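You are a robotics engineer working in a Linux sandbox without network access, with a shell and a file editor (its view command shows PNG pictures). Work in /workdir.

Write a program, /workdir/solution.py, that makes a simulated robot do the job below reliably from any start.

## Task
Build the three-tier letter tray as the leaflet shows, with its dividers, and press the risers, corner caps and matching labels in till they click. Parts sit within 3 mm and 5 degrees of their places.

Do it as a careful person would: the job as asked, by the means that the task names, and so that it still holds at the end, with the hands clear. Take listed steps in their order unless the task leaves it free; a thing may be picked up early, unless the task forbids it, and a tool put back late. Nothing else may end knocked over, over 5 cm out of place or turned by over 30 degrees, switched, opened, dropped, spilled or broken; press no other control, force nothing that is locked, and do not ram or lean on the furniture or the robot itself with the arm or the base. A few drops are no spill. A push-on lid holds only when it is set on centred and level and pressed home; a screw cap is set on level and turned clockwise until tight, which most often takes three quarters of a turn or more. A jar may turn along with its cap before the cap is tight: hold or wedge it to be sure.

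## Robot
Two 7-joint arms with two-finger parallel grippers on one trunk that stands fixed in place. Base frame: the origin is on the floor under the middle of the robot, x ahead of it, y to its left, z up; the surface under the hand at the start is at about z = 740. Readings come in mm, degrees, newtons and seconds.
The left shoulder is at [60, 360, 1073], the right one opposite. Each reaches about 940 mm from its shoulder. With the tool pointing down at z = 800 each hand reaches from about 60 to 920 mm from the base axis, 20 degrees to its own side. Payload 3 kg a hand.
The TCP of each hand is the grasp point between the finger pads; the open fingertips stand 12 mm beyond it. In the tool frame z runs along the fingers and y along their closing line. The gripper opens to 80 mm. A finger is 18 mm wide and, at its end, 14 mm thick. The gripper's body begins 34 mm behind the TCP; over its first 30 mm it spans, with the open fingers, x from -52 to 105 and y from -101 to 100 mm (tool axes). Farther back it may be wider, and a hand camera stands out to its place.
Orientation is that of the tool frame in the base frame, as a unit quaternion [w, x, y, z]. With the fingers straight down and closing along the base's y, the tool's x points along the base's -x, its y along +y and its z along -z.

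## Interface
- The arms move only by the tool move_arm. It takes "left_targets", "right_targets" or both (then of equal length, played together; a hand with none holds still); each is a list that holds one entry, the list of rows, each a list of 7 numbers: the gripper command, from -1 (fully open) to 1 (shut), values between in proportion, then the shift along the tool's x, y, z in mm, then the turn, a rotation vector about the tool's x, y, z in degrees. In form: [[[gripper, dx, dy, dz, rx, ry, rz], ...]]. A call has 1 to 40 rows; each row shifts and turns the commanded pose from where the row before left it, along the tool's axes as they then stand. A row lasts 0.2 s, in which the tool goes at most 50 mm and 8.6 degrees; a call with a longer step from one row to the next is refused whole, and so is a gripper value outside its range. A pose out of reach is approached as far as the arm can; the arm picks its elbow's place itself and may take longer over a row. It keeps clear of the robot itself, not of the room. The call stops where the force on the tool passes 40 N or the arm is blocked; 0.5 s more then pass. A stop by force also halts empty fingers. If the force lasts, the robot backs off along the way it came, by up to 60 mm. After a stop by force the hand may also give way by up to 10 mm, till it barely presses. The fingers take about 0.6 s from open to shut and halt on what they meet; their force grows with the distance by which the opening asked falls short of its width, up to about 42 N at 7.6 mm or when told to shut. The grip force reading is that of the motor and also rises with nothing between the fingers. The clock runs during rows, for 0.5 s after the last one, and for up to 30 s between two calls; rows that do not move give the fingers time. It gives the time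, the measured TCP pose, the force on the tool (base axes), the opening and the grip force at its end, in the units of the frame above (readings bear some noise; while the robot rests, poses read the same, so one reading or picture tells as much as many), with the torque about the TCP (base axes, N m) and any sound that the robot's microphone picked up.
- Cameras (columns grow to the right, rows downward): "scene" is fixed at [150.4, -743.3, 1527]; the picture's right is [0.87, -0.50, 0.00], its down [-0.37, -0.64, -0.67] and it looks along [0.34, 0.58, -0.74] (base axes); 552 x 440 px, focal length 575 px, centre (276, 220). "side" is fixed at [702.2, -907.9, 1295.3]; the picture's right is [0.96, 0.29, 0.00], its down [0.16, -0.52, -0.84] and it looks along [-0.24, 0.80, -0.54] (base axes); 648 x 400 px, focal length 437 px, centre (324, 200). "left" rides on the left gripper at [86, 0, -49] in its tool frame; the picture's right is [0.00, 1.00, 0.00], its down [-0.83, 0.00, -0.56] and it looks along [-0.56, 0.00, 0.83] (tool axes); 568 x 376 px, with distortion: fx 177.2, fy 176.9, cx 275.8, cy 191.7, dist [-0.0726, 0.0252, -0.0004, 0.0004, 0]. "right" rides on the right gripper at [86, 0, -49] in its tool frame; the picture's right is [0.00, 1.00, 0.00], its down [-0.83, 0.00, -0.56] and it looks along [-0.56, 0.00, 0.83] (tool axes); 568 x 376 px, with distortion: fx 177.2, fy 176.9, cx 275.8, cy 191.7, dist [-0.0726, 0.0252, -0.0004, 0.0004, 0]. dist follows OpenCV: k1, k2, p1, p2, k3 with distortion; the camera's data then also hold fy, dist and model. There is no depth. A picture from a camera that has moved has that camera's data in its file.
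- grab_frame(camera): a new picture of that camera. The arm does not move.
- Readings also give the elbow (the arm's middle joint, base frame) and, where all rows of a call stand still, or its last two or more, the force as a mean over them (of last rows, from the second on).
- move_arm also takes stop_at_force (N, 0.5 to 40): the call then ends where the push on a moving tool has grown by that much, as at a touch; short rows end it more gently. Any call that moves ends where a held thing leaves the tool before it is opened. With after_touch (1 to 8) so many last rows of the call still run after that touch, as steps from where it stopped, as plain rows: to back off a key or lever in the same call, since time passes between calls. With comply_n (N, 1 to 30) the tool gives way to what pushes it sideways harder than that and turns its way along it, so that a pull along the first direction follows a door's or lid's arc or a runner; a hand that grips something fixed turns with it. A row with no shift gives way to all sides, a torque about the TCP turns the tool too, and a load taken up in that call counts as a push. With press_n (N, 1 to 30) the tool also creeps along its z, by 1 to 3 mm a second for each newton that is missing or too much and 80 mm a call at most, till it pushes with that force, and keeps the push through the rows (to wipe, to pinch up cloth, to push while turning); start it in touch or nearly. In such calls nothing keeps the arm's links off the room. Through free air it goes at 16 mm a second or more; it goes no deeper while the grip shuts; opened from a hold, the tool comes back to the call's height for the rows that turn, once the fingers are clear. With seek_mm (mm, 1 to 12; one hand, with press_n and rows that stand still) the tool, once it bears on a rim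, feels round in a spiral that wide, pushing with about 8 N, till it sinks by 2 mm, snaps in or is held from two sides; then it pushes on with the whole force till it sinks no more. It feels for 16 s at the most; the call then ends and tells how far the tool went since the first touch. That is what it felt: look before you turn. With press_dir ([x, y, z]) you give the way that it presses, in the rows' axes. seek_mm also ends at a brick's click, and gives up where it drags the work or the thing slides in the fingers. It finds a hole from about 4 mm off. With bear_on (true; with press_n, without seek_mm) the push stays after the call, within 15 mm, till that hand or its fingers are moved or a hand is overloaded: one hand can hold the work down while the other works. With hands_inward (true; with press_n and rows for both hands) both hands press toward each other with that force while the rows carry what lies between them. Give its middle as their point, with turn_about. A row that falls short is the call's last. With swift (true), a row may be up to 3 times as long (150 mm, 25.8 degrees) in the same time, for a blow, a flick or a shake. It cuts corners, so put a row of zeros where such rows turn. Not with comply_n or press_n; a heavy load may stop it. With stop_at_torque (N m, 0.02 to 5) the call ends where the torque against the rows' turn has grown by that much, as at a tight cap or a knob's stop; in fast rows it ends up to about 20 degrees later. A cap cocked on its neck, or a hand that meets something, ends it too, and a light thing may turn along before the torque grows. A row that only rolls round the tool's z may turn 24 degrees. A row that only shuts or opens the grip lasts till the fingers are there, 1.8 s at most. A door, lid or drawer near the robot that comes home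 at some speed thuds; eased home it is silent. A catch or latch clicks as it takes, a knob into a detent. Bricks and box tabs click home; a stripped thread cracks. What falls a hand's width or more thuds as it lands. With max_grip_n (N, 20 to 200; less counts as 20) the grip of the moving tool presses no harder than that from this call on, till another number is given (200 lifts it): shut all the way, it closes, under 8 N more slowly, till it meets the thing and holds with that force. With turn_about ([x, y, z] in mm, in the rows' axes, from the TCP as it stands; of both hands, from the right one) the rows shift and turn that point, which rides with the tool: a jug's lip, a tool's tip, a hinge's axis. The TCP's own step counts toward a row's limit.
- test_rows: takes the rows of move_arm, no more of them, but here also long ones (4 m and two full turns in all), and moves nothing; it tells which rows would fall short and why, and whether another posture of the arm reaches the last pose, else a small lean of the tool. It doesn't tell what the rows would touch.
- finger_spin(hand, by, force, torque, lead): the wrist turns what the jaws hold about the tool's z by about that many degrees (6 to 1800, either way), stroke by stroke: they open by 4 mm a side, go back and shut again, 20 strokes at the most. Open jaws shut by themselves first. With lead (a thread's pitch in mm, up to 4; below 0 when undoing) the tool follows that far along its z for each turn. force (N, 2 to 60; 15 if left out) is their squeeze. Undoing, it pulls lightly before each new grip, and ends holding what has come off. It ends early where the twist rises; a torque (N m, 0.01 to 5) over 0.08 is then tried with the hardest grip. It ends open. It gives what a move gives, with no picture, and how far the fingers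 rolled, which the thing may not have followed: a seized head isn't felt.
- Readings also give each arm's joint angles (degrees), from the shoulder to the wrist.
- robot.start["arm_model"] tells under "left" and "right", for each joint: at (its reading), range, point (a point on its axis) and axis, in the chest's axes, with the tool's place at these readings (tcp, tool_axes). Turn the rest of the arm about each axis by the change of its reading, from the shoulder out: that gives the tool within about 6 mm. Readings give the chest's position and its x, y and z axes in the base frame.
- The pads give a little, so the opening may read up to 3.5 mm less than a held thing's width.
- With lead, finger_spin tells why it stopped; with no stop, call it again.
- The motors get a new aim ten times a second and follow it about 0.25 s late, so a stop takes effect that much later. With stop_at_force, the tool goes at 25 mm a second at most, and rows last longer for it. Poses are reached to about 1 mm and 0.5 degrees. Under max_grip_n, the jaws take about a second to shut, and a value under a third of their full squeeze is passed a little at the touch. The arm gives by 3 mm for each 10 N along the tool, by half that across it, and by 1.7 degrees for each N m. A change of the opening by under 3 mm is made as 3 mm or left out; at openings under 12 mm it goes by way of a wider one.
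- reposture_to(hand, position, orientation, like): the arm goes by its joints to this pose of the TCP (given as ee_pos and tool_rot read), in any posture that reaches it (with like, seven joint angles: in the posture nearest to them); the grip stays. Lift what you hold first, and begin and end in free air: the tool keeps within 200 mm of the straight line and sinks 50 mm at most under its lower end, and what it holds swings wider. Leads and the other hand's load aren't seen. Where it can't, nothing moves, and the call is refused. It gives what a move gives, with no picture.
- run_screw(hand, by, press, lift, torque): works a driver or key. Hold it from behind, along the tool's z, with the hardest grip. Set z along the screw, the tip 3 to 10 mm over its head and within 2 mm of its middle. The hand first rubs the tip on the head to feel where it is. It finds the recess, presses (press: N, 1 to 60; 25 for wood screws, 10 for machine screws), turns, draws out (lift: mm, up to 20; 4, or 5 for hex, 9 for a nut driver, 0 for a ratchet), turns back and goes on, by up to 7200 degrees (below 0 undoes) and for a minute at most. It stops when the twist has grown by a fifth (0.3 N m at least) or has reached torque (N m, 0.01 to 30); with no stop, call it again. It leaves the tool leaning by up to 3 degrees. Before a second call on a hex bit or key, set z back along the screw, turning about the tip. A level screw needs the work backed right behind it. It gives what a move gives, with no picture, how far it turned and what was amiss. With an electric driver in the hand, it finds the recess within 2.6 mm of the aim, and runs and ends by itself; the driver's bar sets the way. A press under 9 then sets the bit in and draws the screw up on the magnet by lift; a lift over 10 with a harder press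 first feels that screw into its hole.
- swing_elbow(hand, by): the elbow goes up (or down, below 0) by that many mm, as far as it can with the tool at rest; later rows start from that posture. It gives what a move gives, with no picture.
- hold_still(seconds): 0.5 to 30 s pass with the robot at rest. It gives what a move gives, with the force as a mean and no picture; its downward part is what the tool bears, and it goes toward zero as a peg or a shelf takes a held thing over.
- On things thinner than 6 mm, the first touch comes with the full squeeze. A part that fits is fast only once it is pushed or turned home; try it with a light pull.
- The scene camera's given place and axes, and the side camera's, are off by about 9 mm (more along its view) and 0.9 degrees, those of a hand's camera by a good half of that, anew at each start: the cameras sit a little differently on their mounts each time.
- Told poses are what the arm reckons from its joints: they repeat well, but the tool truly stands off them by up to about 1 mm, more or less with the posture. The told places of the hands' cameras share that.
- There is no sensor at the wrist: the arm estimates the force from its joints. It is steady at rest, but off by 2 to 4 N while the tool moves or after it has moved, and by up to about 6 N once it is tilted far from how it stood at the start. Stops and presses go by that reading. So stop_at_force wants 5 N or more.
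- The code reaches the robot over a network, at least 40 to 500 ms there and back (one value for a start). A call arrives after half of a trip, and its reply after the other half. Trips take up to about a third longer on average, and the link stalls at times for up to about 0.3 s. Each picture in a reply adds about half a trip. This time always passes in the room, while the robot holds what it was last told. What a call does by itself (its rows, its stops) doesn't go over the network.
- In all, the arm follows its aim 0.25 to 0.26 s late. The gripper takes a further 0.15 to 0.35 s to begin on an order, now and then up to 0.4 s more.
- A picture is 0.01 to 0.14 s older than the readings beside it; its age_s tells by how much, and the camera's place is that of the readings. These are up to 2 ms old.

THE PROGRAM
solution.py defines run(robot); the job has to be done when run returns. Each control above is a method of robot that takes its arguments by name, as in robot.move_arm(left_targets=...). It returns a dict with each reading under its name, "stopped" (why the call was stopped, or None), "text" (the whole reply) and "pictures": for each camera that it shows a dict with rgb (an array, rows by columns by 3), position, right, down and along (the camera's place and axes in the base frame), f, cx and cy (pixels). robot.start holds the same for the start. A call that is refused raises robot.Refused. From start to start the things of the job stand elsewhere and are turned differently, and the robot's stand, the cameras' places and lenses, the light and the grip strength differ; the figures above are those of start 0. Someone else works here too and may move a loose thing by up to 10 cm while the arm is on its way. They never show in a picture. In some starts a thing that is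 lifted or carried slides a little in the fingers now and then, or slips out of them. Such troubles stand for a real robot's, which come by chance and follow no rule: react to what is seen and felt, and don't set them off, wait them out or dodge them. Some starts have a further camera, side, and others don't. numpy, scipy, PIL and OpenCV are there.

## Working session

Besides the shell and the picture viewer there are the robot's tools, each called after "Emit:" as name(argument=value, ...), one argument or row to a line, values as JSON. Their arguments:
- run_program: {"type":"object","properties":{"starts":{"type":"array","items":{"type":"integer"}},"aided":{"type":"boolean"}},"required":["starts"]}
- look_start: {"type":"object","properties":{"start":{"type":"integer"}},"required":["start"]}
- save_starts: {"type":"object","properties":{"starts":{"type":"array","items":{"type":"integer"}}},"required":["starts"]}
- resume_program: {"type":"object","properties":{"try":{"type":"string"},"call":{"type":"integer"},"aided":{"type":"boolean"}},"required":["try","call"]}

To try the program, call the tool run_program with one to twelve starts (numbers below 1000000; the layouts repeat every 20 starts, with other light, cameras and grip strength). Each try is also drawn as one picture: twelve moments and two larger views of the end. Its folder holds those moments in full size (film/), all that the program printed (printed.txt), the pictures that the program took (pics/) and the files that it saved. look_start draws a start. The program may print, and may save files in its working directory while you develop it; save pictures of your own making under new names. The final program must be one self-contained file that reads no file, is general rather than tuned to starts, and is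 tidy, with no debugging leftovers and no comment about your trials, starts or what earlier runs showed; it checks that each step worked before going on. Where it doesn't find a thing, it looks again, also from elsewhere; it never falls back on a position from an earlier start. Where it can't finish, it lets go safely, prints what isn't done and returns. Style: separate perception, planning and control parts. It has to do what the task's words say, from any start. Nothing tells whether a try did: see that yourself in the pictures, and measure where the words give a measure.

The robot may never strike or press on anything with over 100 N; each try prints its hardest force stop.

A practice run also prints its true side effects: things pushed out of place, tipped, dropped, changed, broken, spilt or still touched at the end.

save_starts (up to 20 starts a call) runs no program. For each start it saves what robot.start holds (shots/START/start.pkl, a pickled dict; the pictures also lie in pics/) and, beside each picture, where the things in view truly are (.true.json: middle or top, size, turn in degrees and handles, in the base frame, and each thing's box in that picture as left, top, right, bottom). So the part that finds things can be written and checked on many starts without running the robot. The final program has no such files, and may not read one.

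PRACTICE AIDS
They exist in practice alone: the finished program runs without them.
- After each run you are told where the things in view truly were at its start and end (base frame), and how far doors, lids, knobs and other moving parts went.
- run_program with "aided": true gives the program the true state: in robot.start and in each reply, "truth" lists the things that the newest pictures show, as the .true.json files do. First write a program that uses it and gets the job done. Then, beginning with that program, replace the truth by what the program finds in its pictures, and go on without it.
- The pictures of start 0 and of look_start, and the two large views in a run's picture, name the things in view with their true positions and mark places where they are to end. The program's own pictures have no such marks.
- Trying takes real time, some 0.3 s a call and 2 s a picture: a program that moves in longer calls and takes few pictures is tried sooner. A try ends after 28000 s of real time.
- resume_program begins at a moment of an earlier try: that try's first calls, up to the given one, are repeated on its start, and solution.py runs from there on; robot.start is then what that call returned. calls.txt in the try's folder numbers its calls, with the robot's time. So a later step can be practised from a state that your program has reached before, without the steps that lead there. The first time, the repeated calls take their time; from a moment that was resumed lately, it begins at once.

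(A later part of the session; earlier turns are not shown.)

Emit:
run_program(
  starts=[461,470,471,472,473,474,475,476,477,478,479,480],
  aided=true,
)

```text
start 461: the program ran to its end; ended at 1259 s after 687 calls; force stops 0; side effects: none; picture: runs/035_start461/film.png
truly, at the start (base frame, mm): teal letter tray middle [490.0, 20.0, 756.0], turned -90.0 degrees; orange letter tray middle [466.0, 447.0, 755.0], turned -110.0 degrees; cream letter tray middle [506.0, -344.0, 755.0], turned -84.0 degrees; tray divider middle [528.0, 227.0, 765.0], turned 0.0 degrees; tray divider middle [528.0, -187.0, 765.0], turned 0.0 degrees; aluminium riser middle [325.0, 173.0, 777.0], turned -90.0 degrees; aluminium riser middle [325.0, -133.0, 777.0], turned -90.0 degrees; aluminium riser middle [375.0, 173.0, 777.0], turned -90.0 degrees; aluminium riser middle [375.0, -133.0, 777.0], turned -90.0 degrees; teal label tab middle [322.0, 227.0, 760.0], turned 0.0 degrees; aluminium riser middle [425.0, 173.0, 777.0], turned -90.0 degrees; aluminium riser middle [425.0, -133.0, 777.0], turned -90.0 degrees; aluminium riser middle [475.0, 173.0, 777.0], turned -90.0 degrees; aluminium riser middle [475.0, -133.0, 777.0], turned -90.0 degrees; orange label tab middle [322.0, -187.0, 760.0], turned 0.0 degrees; corner cap middle [445.0, 278.0, 749.0], turned 25.0 degrees
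truly, at the end (base frame, mm): teal letter tray middle [489.0, 19.0, 756.0], turned -90.0 degrees; orange letter tray middle [490.0, 19.0, 829.0], turned -90.0 degrees; cream letter tray middle [490.0, 19.0, 901.0], turned -90.0 degrees; tray divider middle [465.0, 18.0, 909.0], turned -90.0 degrees; tray divider middle [535.0, 19.0, 909.0], turned 90.0 degrees; aluminium riser middle [592.0, 108.0, 795.0], turned 30.0 degrees; aluminium riser middle [593.0, 107.0, 867.0], turned -75.0 degrees; aluminium riser middle [396.0, 107.0, 795.0], turned -120.0 degrees; aluminium riser middle [593.0, -69.0, 867.0], turned 44.0 degrees; teal label tab middle [379.0, 19.0, 762.0], turned -90.0 degrees; aluminium riser middle [397.0, 107.0, 867.0], turned 179.0 degrees; aluminium riser middle [397.0, -69.0, 795.0], turned 0.0 degrees; aluminium riser middle [397.0, -69.0, 867.0], turned -30.0 degrees; aluminium riser middle [593.0, -68.0, 795.0], turned -91.0 degrees; orange label tab middle [379.0, 19.0, 834.0], turned 90.0 degrees; corner cap middle [593.0, -69.0, 918.0], turned -80.0 degrees

start 470: the program ran to its end; ended at 1163 s after 671 calls; force stops 0; side effects: none; picture: runs/035_start470/film.png
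truly, at the start (base frame, mm): teal letter tray middle [519.0, 16.0, 756.0], turned -81.0 degrees; orange letter tray middle [578.0, 414.0, 755.0], turned -109.0 degrees; cream letter tray middle [431.0, -450.0, 755.0], turned -8.0 degrees; tray divider middle [528.0, 227.0, 765.0], turned 0.0 degrees; tray divider middle [528.0, -187.0, 765.0], turned 0.0 degrees; aluminium riser middle [325.0, 173.0, 777.0], turned -90.0 degrees; aluminium riser middle [325.0, -133.0, 777.0], turned -90.0 degrees; aluminium riser middle [375.0, 173.0, 777.0], turned -90.0 degrees; aluminium riser middle [375.0, -133.0, 777.0], turned -90.0 degrees; teal label tab middle [322.0, 227.0, 760.0], turned 0.0 degrees; aluminium riser middle [425.0, 173.0, 777.0], turned -90.0 degrees; aluminium riser middle [425.0, -133.0, 777.0], turned -90.0 degrees; aluminium riser middle [475.0, 173.0, 777.0], turned -90.0 degrees; aluminium riser middle [475.0, -133.0, 777.0], turned -90.0 degrees; orange label tab middle [322.0, -187.0, 760.0], turned 0.0 degrees; corner cap middle [507.0, 254.0, 749.0], turned -63.0 degrees
truly, at the end (base frame, mm): teal letter tray middle [515.0, 12.0, 756.0], turned -80.0 degrees; orange letter tray middle [515.0, 12.0, 829.0], turned -80.0 degrees; cream letter tray middle [515.0, 12.0, 901.0], turned -80.0 degrees; tray divider middle [491.0, 7.0, 909.0], turned -80.0 degrees; tray divider middle [560.0, 20.0, 909.0], turned 100.0 degrees; aluminium riser middle [601.0, 116.0, 795.0], turned -96.0 degrees; aluminium riser middle [602.0, 116.0, 867.0], turned -50.0 degrees; aluminium riser middle [632.0, -57.0, 867.0], turned 131.0 degrees; aluminium riser middle [438.0, -90.0, 795.0], turned -51.0 degrees; teal label tab middle [406.0, -7.0, 762.0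], turned -80.0 degrees; aluminium riser middle [409.0, 83.0, 867.0], turned -50.0 degrees; aluminium riser middle [631.0, -57.0, 795.0], turned -111.0 degrees; aluminium riser middle [439.0, -91.0, 867.0], turned -170.0 degrees; aluminium riser middle [408.0, 83.0, 795.0], turned -20.0 degrees; orange label tab middle [407.0, -7.0, 834.0], turned 100.0 degrees; corner cap middle [632.0, -57.0, 918.0], turned -159.0 degrees

start 471: the program ran to its end; ended at 1121 s after 646 calls; force stops 0; side effects: none; picture: runs/035_start471/film.png
truly, at the start (base frame, mm): teal letter tray middle [465.0, 23.0, 756.0], turned -83.0 degrees; orange letter tray middle [439.0, 442.0, 755.0], turned -103.0 degrees; cream letter tray middle [419.0, -372.0, 755.0], turned -68.0 degrees; tray divider middle [528.0, 227.0, 765.0], turned 0.0 degrees; tray divider middle [528.0, -187.0, 765.0], turned 0.0 degrees; aluminium riser middle [325.0, 173.0, 777.0], turned -90.0 degrees; aluminium riser middle [325.0, -133.0, 777.0], turned -90.0 degrees; aluminium riser middle [375.0, 173.0, 777.0], turned -90.0 degrees; aluminium riser middle [375.0, -133.0, 777.0], turned -90.0 degrees; teal label tab middle [322.0, 227.0, 760.0], turned 0.0 degrees; aluminium riser middle [425.0, 173.0, 777.0], turned -90.0 degrees; aluminium riser middle [425.0, -133.0, 777.0], turned -90.0 degrees; aluminium riser middle [475.0, 173.0, 777.0], turned -90.0 degrees; aluminium riser middle [475.0, -133.0, 777.0], turned -90.0 degrees; orange label tab middle [322.0, -187.0, 760.0], turned 0.0 degrees; corner cap middle [525.0, 173.0, 756.0], turned -90.0 degrees
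truly, at the end (base frame, mm): teal letter tray middle [465.0, 22.0, 756.0], turned -82.0 degrees; orange letter tray middle [466.0, 22.0, 829.0], turned -82.0 degrees; cream letter tray middle [465.0, 23.0, 901.0], turned -82.0 degrees; tray divider middle [510.0, 29.0, 909.0], turned -82.0 degrees; tray divider middle [441.0, 20.0, 909.0], turned 98.0 degrees; aluminium riser middle [555.0, 124.0, 795.0], turned -97.0 degrees; aluminium riser middle [556.0, 124.0, 867.0], turned 98.0 degrees; aluminium riser middle [362.0, 97.0, 867.0], turned -52.0 degrees; aluminium riser middle [579.0, -51.0, 795.0], turned 158.0 degrees; teal label tab middle [356.0, 8.0, 762.0], turned -82.0 degrees; aluminium riser middle [386.0, -77.0, 867.0], turned 159.0 degrees; aluminium riser middle [385.0, -77.0, 795.0], turned -98.0 degrees; aluminium riser middle [361.0, 97.0, 795.0], turned -171.0 degrees; aluminium riser middle [580.0, -51.0, 867.0], turned -143.0 degrees; orange label tab middle [356.0, 7.0, 834.0], turned 98.0 degrees; corner cap middle [362.0, 98.0, 918.0], turned -158.0 degrees

start 472: the program ran to its end; ended at 1162 s after 633 calls; force stops 0; side effects: none; picture: runs/035_start472/film.png
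truly, at the start (base frame, mm): teal letter tray middle [461.0, 18.0, 756.0], turned -94.0 degrees; orange letter tray middle [531.0, 455.0, 755.0], turned -140.0 degrees; cream letter tray middle [431.0, -371.0, 755.0], turned -15.0 degrees; tray divider middle [532.0, 222.0, 765.0], turned -1.0 degrees; tray divider middle [528.0, -187.0, 765.0], turned 0.0 degrees; aluminium riser middle [328.0, 172.0, 777.0], turned -91.0 degrees; aluminium riser middle [325.0, -133.0, 777.0], turned -90.0 degrees; aluminium riser middle [378.0, 171.0, 777.0], turned -91.0 degrees; aluminium riser middle [375.0, -133.0, 777.0], turned -90.0 degrees; teal label tab middle [326.0, 226.0, 760.0], turned -1.0 degrees; aluminium riser middle [428.0, 170.0, 777.0], turned -91.0 degrees; aluminium riser middle [425.0, -133.0, 777.0], turned -90.0 degrees; aluminium riser middle [478.0, 169.0, 777.0], turned -91.0 degrees; aluminium riser middle [475.0, -133.0, 777.0], turned -90.0 degrees; orange label tab middle [322.0, -187.0, 760.0], turned 0.0 degrees; corner cap middle [484.0, 257.0, 749.0], turned 141.0 degrees
truly, at the end (base frame, mm): teal letter tray middle [460.0, 21.0, 756.0], turned -97.0 degrees; orange letter tray middle [461.0, 22.0, 829.0], turned -97.0 degrees; cream letter tray middle [461.0, 22.0, 901.0], turned -97.0 degrees; tray divider middle [437.0, 25.0, 909.0], turned -97.0 degrees; tray divider middle [507.0, 16.0, 909.0], turned 83.0 degrees; aluminium riser middle [573.0, 97.0, 795.0], turned 23.0 degrees; aluminium riser middle [358.0, -55.0, 795.0], turned 174.0 degrees; aluminium riser middle [553.0, -78.0, 795.0], turned -127.0 degrees; aluminium riser middle [553.0, -78.0, 867.0], turned -111.0 degrees; teal label tab middle [351.0, 34.0, 762.0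], turned -97.0 degrees; aluminium riser middle [378.0, 119.0, 795.0], turned -113.0 degrees; aluminium riser middle [379.0, 120.0, 867.0], turned -5.0 degrees; aluminium riser middle [574.0, 97.0, 867.0], turned -171.0 degrees; aluminium riser middle [359.0, -55.0, 867.0], turned -142.0 degrees; orange label tab middle [351.0, 34.0, 834.0], turned 83.0 degrees; corner cap middle [574.0, 97.0, 918.0], turned -151.0 degrees

start 473: the program ran to its end; ended at 1066 s after 624 calls; force stops 0; side effects: none; picture: runs/035_start473/film.png
truly, at the start (base frame, mm): teal letter tray middle [488.0, 15.0, 756.0], turned -93.0 degrees; orange letter tray middle [447.0, 453.0, 755.0], turned 104.0 degrees; cream letter tray middle [470.0, -449.0, 755.0], turned -140.0 degrees; tray divider middle [534.0, 226.0, 765.0], turned 0.0 degrees; tray divider middle [528.0, -187.0, 765.0], turned 0.0 degrees; aluminium riser middle [331.0, 171.0, 777.0], turned -90.0 degrees; aluminium riser middle [325.0, -133.0, 777.0], turned -90.0 degrees; aluminium riser middle [381.0, 171.0, 777.0], turned -90.0 degrees; aluminium riser middle [375.0, -133.0, 777.0], turned -90.0 degrees; teal label tab middle [328.0, 225.0, 760.0], turned 0.0 degrees; aluminium riser middle [431.0, 171.0, 777.0], turned -90.0 degrees; aluminium riser middle [425.0, -133.0, 777.0], turned -90.0 degrees; aluminium riser middle [481.0, 172.0, 777.0], turned -90.0 degrees; aluminium riser middle [475.0, -133.0, 777.0], turned -90.0 degrees; orange label tab middle [322.0, -187.0, 760.0], turned 0.0 degrees; corner cap middle [526.0, 260.0, 749.0], turned 175.0 degrees
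truly, at the end (base frame, mm): teal letter tray middle [489.0, 18.0, 756.0], turned -94.0 degrees; orange letter tray middle [490.0, 18.0, 829.0], turned -94.0 degrees; cream letter tray middle [490.0, 19.0, 901.0], turned -94.0 degrees; tray divider middle [465.0, 21.0, 909.0], turned -94.0 degrees; tray divider middle [535.0, 16.0, 909.0], turned 86.0 degrees; aluminium riser middle [598.0, 99.0, 795.0], turned -79.0 degrees; aluminium riser middle [598.0, 99.0, 867.0], turned 56.0 degrees; aluminium riser middle [403.0, 112.0, 795.0], turned -80.0 degrees; aluminium riser middle [390.0, -63.0, 795.0], turned -169.0 degrees; teal label tab middle [379.0, 26.0, 762.0], turned -94.0 degrees; aluminium riser middle [403.0, 112.0, 867.0], turned -125.0 degrees; aluminium riser middle [587.0, -77.0, 867.0], turned -139.0 degrees; aluminium riser middle [391.0, -63.0, 867.0], turned -35.0 degrees; aluminium riser middle [586.0, -77.0, 795.0], turned 41.0 degrees; orange label tab middle [380.0, 25.0, 834.0], turned 86.0 degrees; corner cap middle [587.0, -76.0, 918.0], turned 81.0 degrees

start 474: the program ran to its end; ended at 1181 s after 625 calls; force stops 0; side effects: none; picture: runs/035_start474/film.png
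truly, at the start (base frame, mm): teal letter tray middle [455.0, -25.0, 756.0], turned -97.0 degrees; orange letter tray middle [471.0, 381.0, 755.0], turned 153.0 degrees; cream letter tray middle [463.0, -430.0, 755.0], turned 79.0 degrees; tray divider middle [528.0, 177.0, 765.0], turned 0.0 degrees; tray divider middle [528.0, -237.0, 765.0], turned 0.0 degrees; aluminium riser middle [325.0, 123.0, 777.0], turned -90.0 degrees; aluminium riser middle [325.0, -183.0, 777.0], turned -90.0 degrees; aluminium riser middle [375.0, 123.0, 777.0], turned -90.0 degrees; aluminium riser middle [375.0, -183.0, 777.0], turned -90.0 degrees; teal label tab middle [322.0, 177.0, 760.0], turned 0.0 degrees; aluminium riser middle [425.0, 123.0, 777.0], turned -90.0 degrees; aluminium riser middle [425.0, -183.0, 777.0], turned -90.0 degrees; aluminium riser middle [475.0, 123.0, 777.0], turned -90.0 degrees; aluminium riser middle [475.0, -183.0, 777.0], turned -90.0 degrees; orange label tab middle [322.0, -237.0, 760.0], turned 0.0 degrees; corner cap middle [525.0, 123.0, 756.0], turned -90.0 degrees
truly, at the end (base frame, mm): teal letter tray middle [454.0, -22.0, 756.0], turned -99.0 degrees; orange letter tray middle [454.0, -22.0, 829.0], turned -99.0 degrees; cream letter tray middle [453.0, -22.0, 901.0], turned -99.0 degrees; tray divider middle [428.0, -18.0, 909.0], turned -99.0 degrees; tray divider middle [498.0, -29.0, 909.0], turned 81.0 degrees; aluminium riser middle [570.0, 49.0, 795.0], turned -114.0 degrees; aluminium riser middle [349.0, -95.0, 795.0], turned -83.0 degrees; aluminium riser middle [543.0, -125.0, 795.0], turned -114.0 degrees; aluminium riser middle [542.0, -125.0, 867.0], turned 36.0 degrees; teal label tab middle [345.0, -5.0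, 762.0], turned -99.0 degrees; aluminium riser middle [376.0, 79.0, 795.0], turned -115.0 degrees; aluminium riser middle [376.0, 79.0, 867.0], turned -143.0 degrees; aluminium riser middle [569.0, 49.0, 867.0], turned -25.0 degrees; aluminium riser middle [348.0, -94.0, 867.0], turned 171.0 degrees; orange label tab middle [345.0, -5.0, 834.0], turned 81.0 degrees; corner cap middle [375.0, 79.0, 918.0], turned -158.0 degrees

start 475: the program ran to its end; ended at 1241 s after 684 calls; force stops 0; side effects: none; picture: runs/035_start475/film.png
truly, at the start (base frame, mm): teal letter tray middle [490.0, 20.0, 756.0], turned -90.0 degrees; orange letter tray middle [399.0, 455.0, 755.0], turned 50.0 degrees; cream letter tray middle [441.0, -380.0, 755.0], turned -86.0 degrees; tray divider middle [528.0, 227.0, 765.0], turned 0.0 degrees; tray divider middle [529.0, -169.0, 765.0], turned 1.0 degrees; aluminium riser middle [325.0, 173.0, 777.0], turned -90.0 degrees; aluminium riser middle [326.0, -118.0, 777.0], turned -89.0 degrees; aluminium riser middle [375.0, 173.0, 777.0], turned -90.0 degrees; aluminium riser middle [376.0, -118.0, 777.0], turned -89.0 degrees; teal label tab middle [322.0, 227.0, 760.0], turned 0.0 degrees; aluminium riser middle [425.0, 173.0, 777.0], turned -90.0 degrees; aluminium riser middle [426.0, -117.0, 777.0], turned -89.0 degrees; aluminium riser middle [475.0, 173.0, 777.0], turned -90.0 degrees; aluminium riser middle [476.0, -116.0, 777.0], turned -89.0 degrees; orange label tab middle [323.0, -172.0, 760.0], turned 1.0 degrees; corner cap middle [522.0, 145.0, 749.0], turned -136.0 degrees
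truly, at the end (base frame, mm): teal letter tray middle [488.0, 23.0, 756.0], turned -92.0 degrees; orange letter tray middle [489.0, 23.0, 829.0], turned -92.0 degrees; cream letter tray middle [489.0, 23.0, 901.0], turned -92.0 degrees; tray divider middle [464.0, 24.0, 909.0], turned -92.0 degrees; tray divider middle [534.0, 21.0, 909.0], turned 88.0 degrees; aluminium riser middle [595.0, 108.0, 795.0], turned -106.0 degrees; aluminium riser middle [595.0, 108.0, 867.0], turned 58.0 degrees; aluminium riser middle [399.0, 114.0, 795.0], turned -33.0 degrees; aluminium riser middle [589.0, -68.0, 867.0], turned 43.0 degrees; teal label tab middle [378.0, 27.0, 762.0], turned -92.0 degrees; aluminium riser middle [399.0, 114.0, 867.0], turned -137.0 degrees; aluminium riser middle [393.0, -62.0, 795.0], turned -62.0 degrees; aluminium riser middle [393.0, -62.0, 867.0], turned 178.0 degrees; aluminium riser middle [589.0, -68.0, 795.0], turned 27.0 degrees; orange label tab middle [379.0, 26.0, 834.0], turned 88.0 degrees; corner cap middle [595.0, 108.0, 918.0], turned 87.0 degrees

start 476: the program ran to its end; ended at 1130 s after 643 calls; force stops 0; side effects: none; picture: runs/035_start476/film.png
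truly, at the start (base frame, mm): teal letter tray middle [479.0, 19.0, 756.0], turned -85.0 degrees; orange letter tray middle [500.0, 464.0, 755.0], turned 116.0 degrees; cream letter tray middle [441.0, -418.0, 755.0], turned 17.0 degrees; tray divider middle [525.0, 217.0, 765.0], turned -1.0 degrees; tray divider middle [538.0, -180.0, 765.0], turned -1.0 degrees; aluminium riser middle [321.0, 167.0, 777.0], turned -91.0 degrees; aluminium riser middle [336.0, -121.0, 777.0], turned -91.0 degrees; aluminium riser middle [371.0, 166.0, 777.0], turned -91.0 degrees; aluminium riser middle [386.0, -122.0, 777.0], turned -91.0 degrees; teal label tab middle [319.0, 221.0, 760.0], turned -1.0 degrees; aluminium riser middle [421.0, 165.0, 777.0], turned -91.0 degrees; aluminium riser middle [436.0, -123.0, 777.0], turned -91.0 degrees; aluminium riser middle [471.0, 164.0, 777.0], turned -91.0 degrees; aluminium riser middle [486.0, -125.0, 777.0], turned -91.0 degrees; orange label tab middle [332.0, -175.0, 760.0], turned -1.0 degrees; corner cap middle [521.0, 163.0, 756.0], turned -91.0 degrees
truly, at the end (base frame, mm): teal letter tray middle [475.0, 21.0, 756.0], turned -86.0 degrees; orange letter tray middle [476.0, 21.0, 829.0], turned -86.0 degrees; cream letter tray middle [476.0, 20.0, 901.0], turned -86.0 degrees; tray divider middle [521.0, 23.0, 909.0], turned -86.0 degrees; tray divider middle [451.0, 19.0, 909.0], turned 94.0 degrees; aluminium riser middle [572.0, 117.0, 795.0], turned -101.0 degrees; aluminium riser middle [572.0, 117.0, 867.0], turned 4.0 degrees; aluminium riser middle [585.0, -59.0, 867.0], turned 139.0 degrees; aluminium riser middle [585.0, -58.0, 795.0], turned 156.0 degrees; teal label tab middle [365.0, 13.0, 762.0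], turned -86.0 degrees; aluminium riser middle [390.0, -74.0, 867.0], turned 163.0 degrees; aluminium riser middle [376.0, 102.0, 795.0], turned 154.0 degrees; aluminium riser middle [377.0, 102.0, 867.0], turned -11.0 degrees; aluminium riser middle [389.0, -73.0, 795.0], turned -100.0 degrees; orange label tab middle [366.0, 13.0, 834.0], turned 95.0 degrees; corner cap middle [377.0, 101.0, 918.0], turned 5.0 degrees

start 477: the program ran to its end; ended at 1326 s after 699 calls; force stops 0; side effects: tray label mid is still touched; picture: runs/035_start477/film.png
truly, at the start (base frame, mm): teal letter tray middle [480.0, 22.0, 756.0], turned 101.0 degrees; orange letter tray middle [458.0, 447.0, 755.0], turned 152.0 degrees; cream letter tray middle [478.0, -451.0, 755.0], turned 97.0 degrees; tray divider middle [528.0, 227.0, 765.0], turned 0.0 degrees; tray divider middle [528.0, -187.0, 765.0], turned 0.0 degrees; aluminium riser middle [325.0, 173.0, 777.0], turned -90.0 degrees; aluminium riser middle [325.0, -133.0, 777.0], turned -90.0 degrees; aluminium riser middle [375.0, 173.0, 777.0], turned -90.0 degrees; aluminium riser middle [375.0, -133.0, 777.0], turned -90.0 degrees; teal label tab middle [322.0, 227.0, 760.0], turned 0.0 degrees; aluminium riser middle [425.0, 173.0, 777.0], turned -90.0 degrees; aluminium riser middle [425.0, -133.0, 777.0], turned -90.0 degrees; aluminium riser middle [475.0, 173.0, 777.0], turned -90.0 degrees; aluminium riser middle [475.0, -133.0, 777.0], turned -90.0 degrees; orange label tab middle [322.0, -187.0, 760.0], turned 0.0 degrees; corner cap middle [525.0, 173.0, 756.0], turned -90.0 degrees
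truly, at the end (base frame, mm): teal letter tray middle [482.0, 22.0, 756.0], turned 99.0 degrees; orange letter tray middle [482.0, 23.0, 829.0], turned 99.0 degrees; cream letter tray middle [440.0, -525.0, 755.0], turned 100.0 degrees; tray divider middle [528.0, 227.0, 765.0], turned 0.0 degrees; tray divider middle [528.0, -187.0, 765.0], turned 0.0 degrees; aluminium riser middle [394.0, -81.0, 795.0], turned 8.0 degrees; aluminium riser middle [395.0, -81.0, 867.0], turned 9.0 degrees; aluminium riser middle [375.0, 173.0, 777.0], turned -90.0 degrees; aluminium riser middle [366.0, 92.0, 795.0], turned 69.0 degrees; teal label tab middle [591.0, 40.0, 762.0], turned -81.0 degrees; aluminium riser middle [425.0, 173.0, 777.0], turned -90.0 degrees; aluminium riser middle [588.0, -50.0, 795.0], turned 129.0 degrees; aluminium riser middle [559.0, 124.0, 795.0], turned 130.0 degrees; aluminium riser middle [366.0, 93.0, 867.0], turned -140.0 degrees; orange label tab middle [95.0, 74.0, 100.0], turned 7.0 degrees; corner cap middle [525.0, 173.0, 756.0], turned -90.0 degrees
Not finished, because the orange label is not to be found. Left to fit: orange label, riser, riser, cream tray, cap, cap, cream label, cap, cap, divider, divider

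start 478: the program ran to its end; ended at 1777 s after 910 calls; force stops 0; side effects: none; picture: runs/035_start478/film.png
truly, at the start (base frame, mm): teal letter tray middle [473.0, 17.0, 756.0], turned -94.0 degrees; orange letter tray middle [399.0, 400.0, 755.0], turned -175.0 degrees; cream letter tray middle [427.0, -412.0, 755.0], turned -19.0 degrees; tray divider middle [528.0, 227.0, 765.0], turned 0.0 degrees; tray divider middle [528.0, -187.0, 765.0], turned 0.0 degrees; aluminium riser middle [325.0, 173.0, 777.0], turned -90.0 degrees; aluminium riser middle [325.0, -133.0, 777.0], turned -90.0 degrees; aluminium riser middle [375.0, 173.0, 777.0], turned -90.0 degrees; aluminium riser middle [375.0, -133.0, 777.0], turned -90.0 degrees; teal label tab middle [322.0, 227.0, 760.0], turned 0.0 degrees; aluminium riser middle [425.0, 173.0, 777.0], turned -90.0 degrees; aluminium riser middle [425.0, -133.0, 777.0], turned -90.0 degrees; aluminium riser middle [475.0, 173.0, 777.0], turned -90.0 degrees; aluminium riser middle [475.0, -133.0, 777.0], turned -90.0 degrees; orange label tab middle [322.0, -187.0, 760.0], turned 0.0 degrees; corner cap middle [525.0, 173.0, 756.0], turned -90.0 degrees
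truly, at the end (base frame, mm): teal letter tray middle [471.0, 22.0, 756.0], turned -96.0 degrees; orange letter tray middle [472.0, 22.0, 829.0], turned -96.0 degrees; cream letter tray middle [472.0, 22.0, 901.0], turned -96.0 degrees; tray divider middle [447.0, 25.0, 909.0], turned -96.0 degrees; tray divider middle [517.0, 18.0, 909.0], turned 84.0 degrees; aluminium riser middle [583.0, 98.0, 795.0], turned -112.0 degrees; aluminium riser middle [369.0, -56.0, 795.0], turned 175.0 degrees; aluminium riser middle [564.0, -77.0, 795.0], turned 23.0 degrees; aluminium riser middle [564.0, -77.0, 867.0], turned -111.0 degrees; teal label tab middle [362.0, 34.0, 762.0], turned -96.0 degrees; aluminium riser middle [389.0, 119.0, 795.0], turned -97.0 degrees; aluminium riser middle [389.0, 119.0, 867.0], turned -95.0 degrees; aluminium riser middle [584.0, 98.0, 867.0], turned -21.0 degrees; aluminium riser middle [370.0, -56.0, 867.0], turned -67.0 degrees; orange label tab middle [362.0, 34.0, 834.0], turned 83.0 degrees; corner cap middle [370.0, -55.0, 918.0], turned -141.0 degrees

start 479: the program ran to its end; ended at 1571 s after 783 calls; force stops 0; side effects: none; picture: runs/035_start479/film.png
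truly, at the start (base frame, mm): teal letter tray middle [525.0, 53.0, 756.0], turned 87.0 degrees; orange letter tray middle [524.0, 485.0, 755.0], turned 38.0 degrees; cream letter tray middle [462.0, -315.0, 755.0], turned 106.0 degrees; tray divider middle [528.0, 277.0, 765.0], turned 0.0 degrees; tray divider middle [528.0, -137.0, 765.0], turned 0.0 degrees; aluminium riser middle [325.0, 223.0, 777.0], turned -90.0 degrees; aluminium riser middle [325.0, -83.0, 777.0], turned -90.0 degrees; aluminium riser middle [375.0, 223.0, 777.0], turned -90.0 degrees; aluminium riser middle [375.0, -83.0, 777.0], turned -90.0 degrees; teal label tab middle [322.0, 277.0, 760.0], turned 0.0 degrees; aluminium riser middle [425.0, 223.0, 777.0], turned -90.0 degrees; aluminium riser middle [425.0, -83.0, 777.0], turned -90.0 degrees; aluminium riser middle [475.0, 223.0, 777.0], turned -90.0 degrees; aluminium riser middle [475.0, -83.0, 777.0], turned -90.0 degrees; orange label tab middle [322.0, -137.0, 760.0], turned 0.0 degrees; corner cap middle [493.0, 192.0, 749.0], turned -86.0 degrees
truly, at the end (base frame, mm): teal letter tray middle [518.0, 53.0, 756.0], turned 88.0 degrees; orange letter tray middle [519.0, 53.0, 829.0], turned 88.0 degrees; cream letter tray middle [520.0, 53.0, 901.0], turned 88.0 degrees; tray divider middle [544.0, 52.0, 909.0], turned -92.0 degrees; tray divider middle [474.0, 55.0, 909.0], turned 88.0 degrees; aluminium riser middle [412.0, -31.0, 795.0], turned 12.0 degrees; aluminium riser middle [412.0, -31.0, 867.0], turned -2.0 degrees; aluminium riser middle [419.0, 145.0, 867.0], turned 147.0 degrees; aluminium riser middle [614.0, 137.0, 795.0], turned -142.0 degrees; teal label tab middle [628.0, 48.0, 762.0], turned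 88.0 degrees; aluminium riser middle [615.0, 137.0, 867.0], turned -167.0 degrees; aluminium riser middle [419.0, 145.0, 795.0], turned 147.0 degrees; aluminium riser middle [608.0, -39.0, 867.0], turned -1.0 degrees; aluminium riser middle [608.0, -39.0, 795.0], turned 178.0 degrees; orange label tab middle [629.0, 48.0, 834.0], turned -92.0 degrees; corner cap middle [413.0, -31.0, 918.0], turned 85.0 degrees

start 480: the program ran to its end; ended at 1175 s after 671 calls; force stops 0; side effects: none; picture: runs/035_start480/film.png
truly, at the start (base frame, mm): teal letter tray middle [540.0, -30.0, 756.0], turned -90.0 degrees; orange letter tray middle [617.0, 400.0, 755.0], turned 33.0 degrees; cream letter tray middle [451.0, -414.0, 755.0], turned -173.0 degrees; tray divider middle [578.0, 177.0, 765.0], turned 0.0 degrees; tray divider middle [578.0, -237.0, 765.0], turned 0.0 degrees; aluminium riser middle [375.0, 123.0, 777.0], turned -90.0 degrees; aluminium riser middle [375.0, -183.0, 777.0], turned -90.0 degrees; aluminium riser middle [425.0, 123.0, 777.0], turned -90.0 degrees; aluminium riser middle [425.0, -183.0, 777.0], turned -90.0 degrees; teal label tab middle [372.0, 177.0, 760.0], turned 0.0 degrees; aluminium riser middle [475.0, 123.0, 777.0], turned -90.0 degrees; aluminium riser middle [475.0, -183.0, 777.0], turned -90.0 degrees; aluminium riser middle [525.0, 123.0, 777.0], turned -90.0 degrees; aluminium riser middle [525.0, -183.0, 777.0], turned -90.0 degrees; orange label tab middle [372.0, -237.0, 760.0], turned 0.0 degrees; corner cap middle [575.0, 123.0, 756.0], turned -90.0 degrees
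truly, at the end (base frame, mm): teal letter tray middle [537.0, -29.0, 756.0], turned -91.0 degrees; orange letter tray middle [537.0, -28.0, 829.0], turned -91.0 degrees; cream letter tray middle [537.0, -28.0, 901.0], turned -91.0 degrees; tray divider middle [512.0, -29.0, 909.0], turned -91.0 degrees; tray divider middle [582.0, -29.0, 909.0], turned 89.0 degrees; aluminium riser middle [641.0, 58.0, 795.0], turned -105.0 degrees; aluminium riser middle [443.0, -116.0, 795.0], turned 134.0 degrees; aluminium riser middle [639.0, -118.0, 795.0], turned -75.0 degrees; aluminium riser middle [640.0, -117.0, 867.0], turned -91.0 degrees; teal label tab middle [427.0, -28.0, 762.0], turned -90.0 degrees; aluminium riser middle [445.0, 60.0, 795.0], turned -106.0 degrees; aluminium riser middle [445.0, 61.0, 867.0], turned -105.0 degrees; aluminium riser middle [641.0, 59.0, 867.0], turned -30.0 degrees; aluminium riser middle [444.0, -115.0, 867.0], turned 179.0 degrees; orange label tab middle [427.0, -27.0, 834.0], turned 89.0 degrees; corner cap middle [445.0, 61.0, 918.0], turned -166.0 degrees
```

```bash
cd /workdir && sed -i 's/and line.count(. t.)<3)/and line.count(" t")<(5 if "divider" in line else 3))/' lg.py && python lg.py -q runs/035_start* | cut -c1-300; awk -F'[][]' '$2>=380' runs/035_start477/log.txt | grep -v inhand | cut -c1-200 | head -50
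```

```text
== runs/035_start461
[67] cap r l0 w6  SETDOWN t765.3
[142] teal label l l0 w4  t7.3 p:7.1 t1.8 p*0.3 OK
[417] cream tray r l0 w3  !![419]the_cream_tray_is_not_where_it_was
[549] cap r l0 w6 HAND t0.6 p*-0.5 OK
== runs/035_start470
[112] cap r l12 w17  SETDOWN t763.9
[136] teal label l l0 w4  t6.8 p:6.4 t0.6 p*-0.7 OK
== runs/035_start471
[584] divider l l0 w2  t23.8 t23.6 t-1.7 p:-1.8 t0.0 p:0.0 t0.0 p:0.0 OK
== runs/035_start472
== runs/035_start473
== runs/035_start474
[47] cap l l36 w17  SETDOWN t765.2
== runs/035_start475
[67] cap l l36 w17  SETDOWN t764.9
[539] cap r l0 w6 HAND t0.5 p*-1.1 OK
== runs/035_start476
== runs/035_start477
[286] orange label r l0 w4  !![300]the_part_slipped_out_of_the_fingers F0.03@595,41,754 F0.13@495,225,778 F0.13@554,-44,835 F0.24@481,-187,768 F0.0@683,-525,778 F0.0@523,-195,767 F0.0@438,-210,754 F0.0@505,-211,770 F0.0@553,-218,755 F0.2@418,93,832 F0.0@460,-217,760 F0.0@518,227,765 F0.0@681,-515,76
== runs/035_start478
[557] divider l l0 w2  t22.7 t21.9 t19.8 t18.5 t17.5 t14.6 t15.4 t14.2 t13.9 t13.4 t12.6 t11.2 p:5.3 p:5.0 t0.0 p:0.0 t0.0 p:0.0 !![726]does_not_sit_in_its_place F0.21@478,20,904 F0.14@393,30,892 F0.33@453,72,911 F0.12@438,-42,769 F0.61@428,14,905
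[819] divider l l10 w37 HAND t904.8 t-0.3 p:-0.6 t0.0 p:0.0 t0.0 p:0.0 OK
== runs/035_start479
[59] cap l l24 w17  SETDOWN t765.2
[197] riser l l0 w13  !![207]the_part_slipped_out_of_the_fingers F0.45@695,108,747 !![240]SLID_4_True_[-48._0.]
[243] riser r l36 w62  SETDOWN t760.3 F0.79@562,-451,747
[269] riser r l0 w13 HAND !![278]the_part_slipped_out_of_the_fingers F0.67@564,-452,747
[301] riser r l12 w13 HAND t6.6 p:-0.1 p*-1.6 OK
[578] cap l l12 w17  t0.8 p*-0.4 OK !![618]SLID_3_True_[43._1.]
== runs/035_start480
[455] cream label l l0 w4  !![466]the_part_slipped_out_of_the_fingers F0.65@442,135,768
[539] cap l l12 w17  !![548]the_part_slipped_out_of_the_fingers
[384]   refit cream tray [ 0.36  0.39  0.    0.    0.   -0.  ] 0.92 818
[384]   refit orange tray [ 0.64  0.68  0.    0.    0.   -0.09] 0.66 736
[384]   refit rack [0.27 0.34 0.   0.   0.   0.  ] 0.88 1463
[384]   refit rack [-0.17  0.67  0.    0.    0.    0.11] 0.85 1821
[384]   likely [[671.0, -546.0, 757.0], [553.0, -214.0, 761.0], [439.0, -213.0, 763.0], [517.0, -214.0, 760.0]]
[392]   fallen orange label 0.0 [ 682.83 -525.47  778.36] z [-0.92 -0.38 -0.12] x [ 0.1  -0.5   0.86]
[400]   fallen orange label 0.0 [ 523.44 -195.38  766.79] z [-0.    0.58 -0.81] x [-1. -0.  0.]
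[408]   fallen orange label 0.0 [ 438.48 -210.5   754.  ] z [-0.  0.  1.] x [1. 0. 0.]
[416]   fallen orange label 0.0 [ 505.35 -210.57  769.69] z [-0.  0.  1.] x [1. 0. 0.]
[450]   refit cream tray [0.13 0.12 0.   0.   0.   0.02] 0.93 812
[450]   refit rack [-0.25 -0.46  0.    0.    0.    0.03] 0.91 1432
[450]   refit rack [ 0.06  0.22  0.    0.    0.   -0.  ] 0.79 1926
[450]   likely [[582.0, -220.0, 751.0], [431.0, 79.0, 829.0], [490.0, -219.0, 750.0], [488.0, 231.0, 755.0]]
[450]   stands_at [592.  41. 821.] True
[451]   test left hand would fall short: row 5, 6, 7 (row 5: the arm would meet the other arm; short by 6.0 mm and 2.0 degrees; no clear posture reaches the last pose from here; it does with the tool 
[452]   test left hand would fall short: row 5, 6 (row 5: the arm would meet the other arm; short by 123.0 mm and 37.0 degrees; no clear posture reaches the last pose from here; it does with the tool 
[453]   test left hand would fall short: row 4, 5 (row 4: the arm would meet the other arm; short by 129.0 mm and 31.0 degrees; no clear posture reaches the last pose from here)
[454]   test left hand would fall short: row 4, 5 (row 4: the arm would meet the other arm; short by 160.0 mm and 31.0 degrees; no clear posture reaches the last pose from here)
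[462]   refit orange tray [-0.19 -0.68  0.    0.    0.    0.12] 0.86 693
[470]   fallen orange label 0.0 [ 553.33 -218.07  754.72] z [ 0.01  0.48 -0.88] x [-1.    0.01 -0.01]
[480]   fallen orange label 0.2 [417.54  93.2  832.12] z [ 0.   -0.11  0.99] x [0.99 0.16 0.01]
[490]   fallen orange label 0.0 [ 460.25 -216.91  759.97] z [ 0.07  0.3  -0.95] x [-1.    0.03 -0.07]
[500]   fallen orange label -0.0 [517.7  227.04 765.  ] z [-0.  0.  1.] x [ 1. -0. -0.]
[509]   refit orange tray [-0.1   1.04  0.    0.    0.    0.02] 0.67 957
[509]   refit rack [ 0.69  1.4   0.    0.    0.   -0.01] 0.74 1044
[509]   refit rack [ 0.53 -0.14  0.    0.    0.    0.03] 0.69 1066
[509]   likely [[694.0, -535.0, 756.0], [665.0, -445.0, 756.0], [693.0, -475.0, 756.0], [643.0, -477.0, 759.0]]
[519]   fallen orange label 0.0 [ 680.96 -514.88  765.38] z [0.85 0.51 0.07] x [-0.19  0.45 -0.87]
[527]   fallen orange label 0.0 [ 685.43 -474.64  745.07] z [ 0.22  0.33 -0.92] x [-0.95  0.29 -0.12]
[535]   fallen orange label 0.0 [ 700.3  -479.02  749.52] z [-0.22 -0.38  0.9 ] x [ 0.95 -0.3   0.1 ]
[543]   fallen orange label 0.0 [ 669.25 -477.01  753.84] z [-0.98  0.18 -0.03] x [-0.11 -0.48  0.87]
[577]   refit cream tray [ 0.04 -0.26  0.    0.    0.   -0.02] 0.92 819
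[577]   refit orange tray [ 0.27 -0.36  0.    0.    0.   -0.12] 0.73 798
[577]   refit rack [-0.46 -0.85  0.    0.    0.   -0.01] 0.90 1488
[577]   refit rack [-0.58 -0.22  0.    0.    0.   -0.04] 0.83 1775
[577]   likely [[452.0, -207.0, 774.0], [553.0, -213.0, 762.0], [387.0, -22.0, 838.0], [580.0, 20.0, 831.0]]
[585]   fallen orange label 0.0 [ 461.26 -214.61  753.89] z [0.07 0.05 1.  ] x [-1.    0.01  0.07]
[593]   fallen orange label 0.0 [ 526.08 -195.36  766.81] z [-0.    0.57 -0.82] x [-1. -0.  0.]
[601]   fallen orange label 0.27 [373.39  -0.72 830.5 ] z [ 0.  0. -1.] x [-0.15  0.99  0.  ]
[611]   fallen orange label -0.0 [590.47  41.56 754.  ] z [0. 0. 1.] x [-0.13  0.99  0.  ]
[643]   refit cream tray [0.1  0.05 0.   0.   0.   0.02] 0.91 795
[643]   refit rack [-0.14 -0.21  0.    0.    0.    0.03] 0.90 1415
[643]   refit rack [ 0.16  0.43  0.    0.    0.   -0.  ] 0.80 1925
[643]   likely [[490.0, 220.0, 758.0], [477.0, -54.0, 831.0], [439.0, 139.0, 770.0], [414.0, 80.0, 826.0]]
[643]   stands_at [322. 228. 746.] True
[643]   stands_at [592.  41. 821.] True
[653]   refit rack [-0.4  -0.71  0.    0.    0.    0.02] 0.65 1667
[661]   refit orange tray [0.18 0.19 0.   0.   0.   0.07] 0.75 736
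[669]   fallen orange label 0.11 [495.02 227.04 765.84] z [ 0.01  0.08 -1.  ] x [-1.    0.01 -0.01]
[679]   fallen orange label -0.03 [503.92 -54.33 844.72] z [ 0.98  0.22 -0.05] x [-0.08  0.13 -0.99]
```

```bash
cd /workdir && awk '$1>=284 && $1<=304' runs/035_start477/joints.txt | sed 's/\[[^]]*\] \[/[/' ; awk -F'[][]' '$2>=286 && $2<=305' runs/035_start477/log.txt | grep -v inhand | cut -c1-260; sed -n 286,302p runs/035_start477/calls.txt | cut -c1-200; ls runs/035_start477/film
```

```text
284 move_arm [393, -610, 1052, -19, -23, -17, 144, -8, 58, 4]
285 reposture_to [390, -610, 1050, -34, -22, -3, 145, -1, 57, -1]
287 move_arm [324, -187, 796, -7, 8, 30, 168, -36, 6, 59]
289 move_arm [322, -188, 775, 2, 14, 18, 164, -54, 5, 73]
290 move_arm [321, -187, 774, 4, 14, 15, 164, -58, 4, 76]
291 move_arm [323, -187, 772, 3, 15, 16, 164, -56, 5, 75]
292 move_arm [321, -187, 771, 5, 15, 14, 163, -59, 4, 78]
293 move_arm [322, -188, 771, 6, 15, 13, 163, -60, 4, 78]
294 move_arm [321, -187, 771, 4, 15, 15, 164, -56, 5, 76]
295 move_arm [322, -187, 772, 5, 15, 14, 163, -58, 4, 76]
296 move_arm [321, -187, 772, 5, 15, 14, 163, -58, 4, 77]
297 move_arm [322, -188, 770, 4, 15, 15, 163, -56, 5, 75]
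298 move_arm [322, -188, 770, 4, 15, 15, 163, -56, 5, 75]
299 move_arm [322, -188, 783, -2, 12, 23, 166, -48, 6, 68]
300 move_arm [321, -87, 885, -5, -12, 56, 160, 20, 29, -11]
301 move_arm [389, -610, 1050, -47, -22, 9, 145, 4, 57, -6]
302 reposture_to [390, -610, 1050, -37, -22, -1, 145, 0, 57, -2]
303 move_arm [413, -46, 984, -1, 3, 38, 127, 11, 67, 32]
304 move_arm [414, -47, 984, -1, 3, 38, 127, 11, 67, 32]
[286] PICK orange label [ 322. -187.  746.] right hd 0 lean 0 w 4.1 cost 1.8  cpu 69
[288]   refit rack [-0.59  0.    0.    0.    0.   -0.01] 0.93 737
[298]   closed 4.2 [ 0.1  -0.65  0.6 ]
[300]   # ['heard: thud', 'stopped in row 9 (right hand): the held thing left the tool; the commanded pose is now the measured one']
[300] TROUBLE the part slipped out of the fingers
[301]   # ['heard: thud']
286 502.2 s test_rows
287 507.3 s move_arm
288 507.4 s grab_frame
289 509.6 s move_arm
290 510.6 s move_arm
291 511.5 s move_arm
292 512.5 s move_arm
293 513.4 s move_arm
294 514.4 s move_arm
295 515.4 s move_arm
296 516.3 s move_arm
297 517.3 s move_arm
298 518.4 s move_arm
299 520.0 s move_arm
300 523.1 s move_arm
301 527.2 s move_arm
302 528.3 s reposture_to
00_0s.png
01_43s.png
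02_104s.png
03_152s.png
04_222s.png
05_311s.png
06_429s.png
07_597s.png
08_831s.png
09_977s.png
10_1145s.png
11_1326s.png
```

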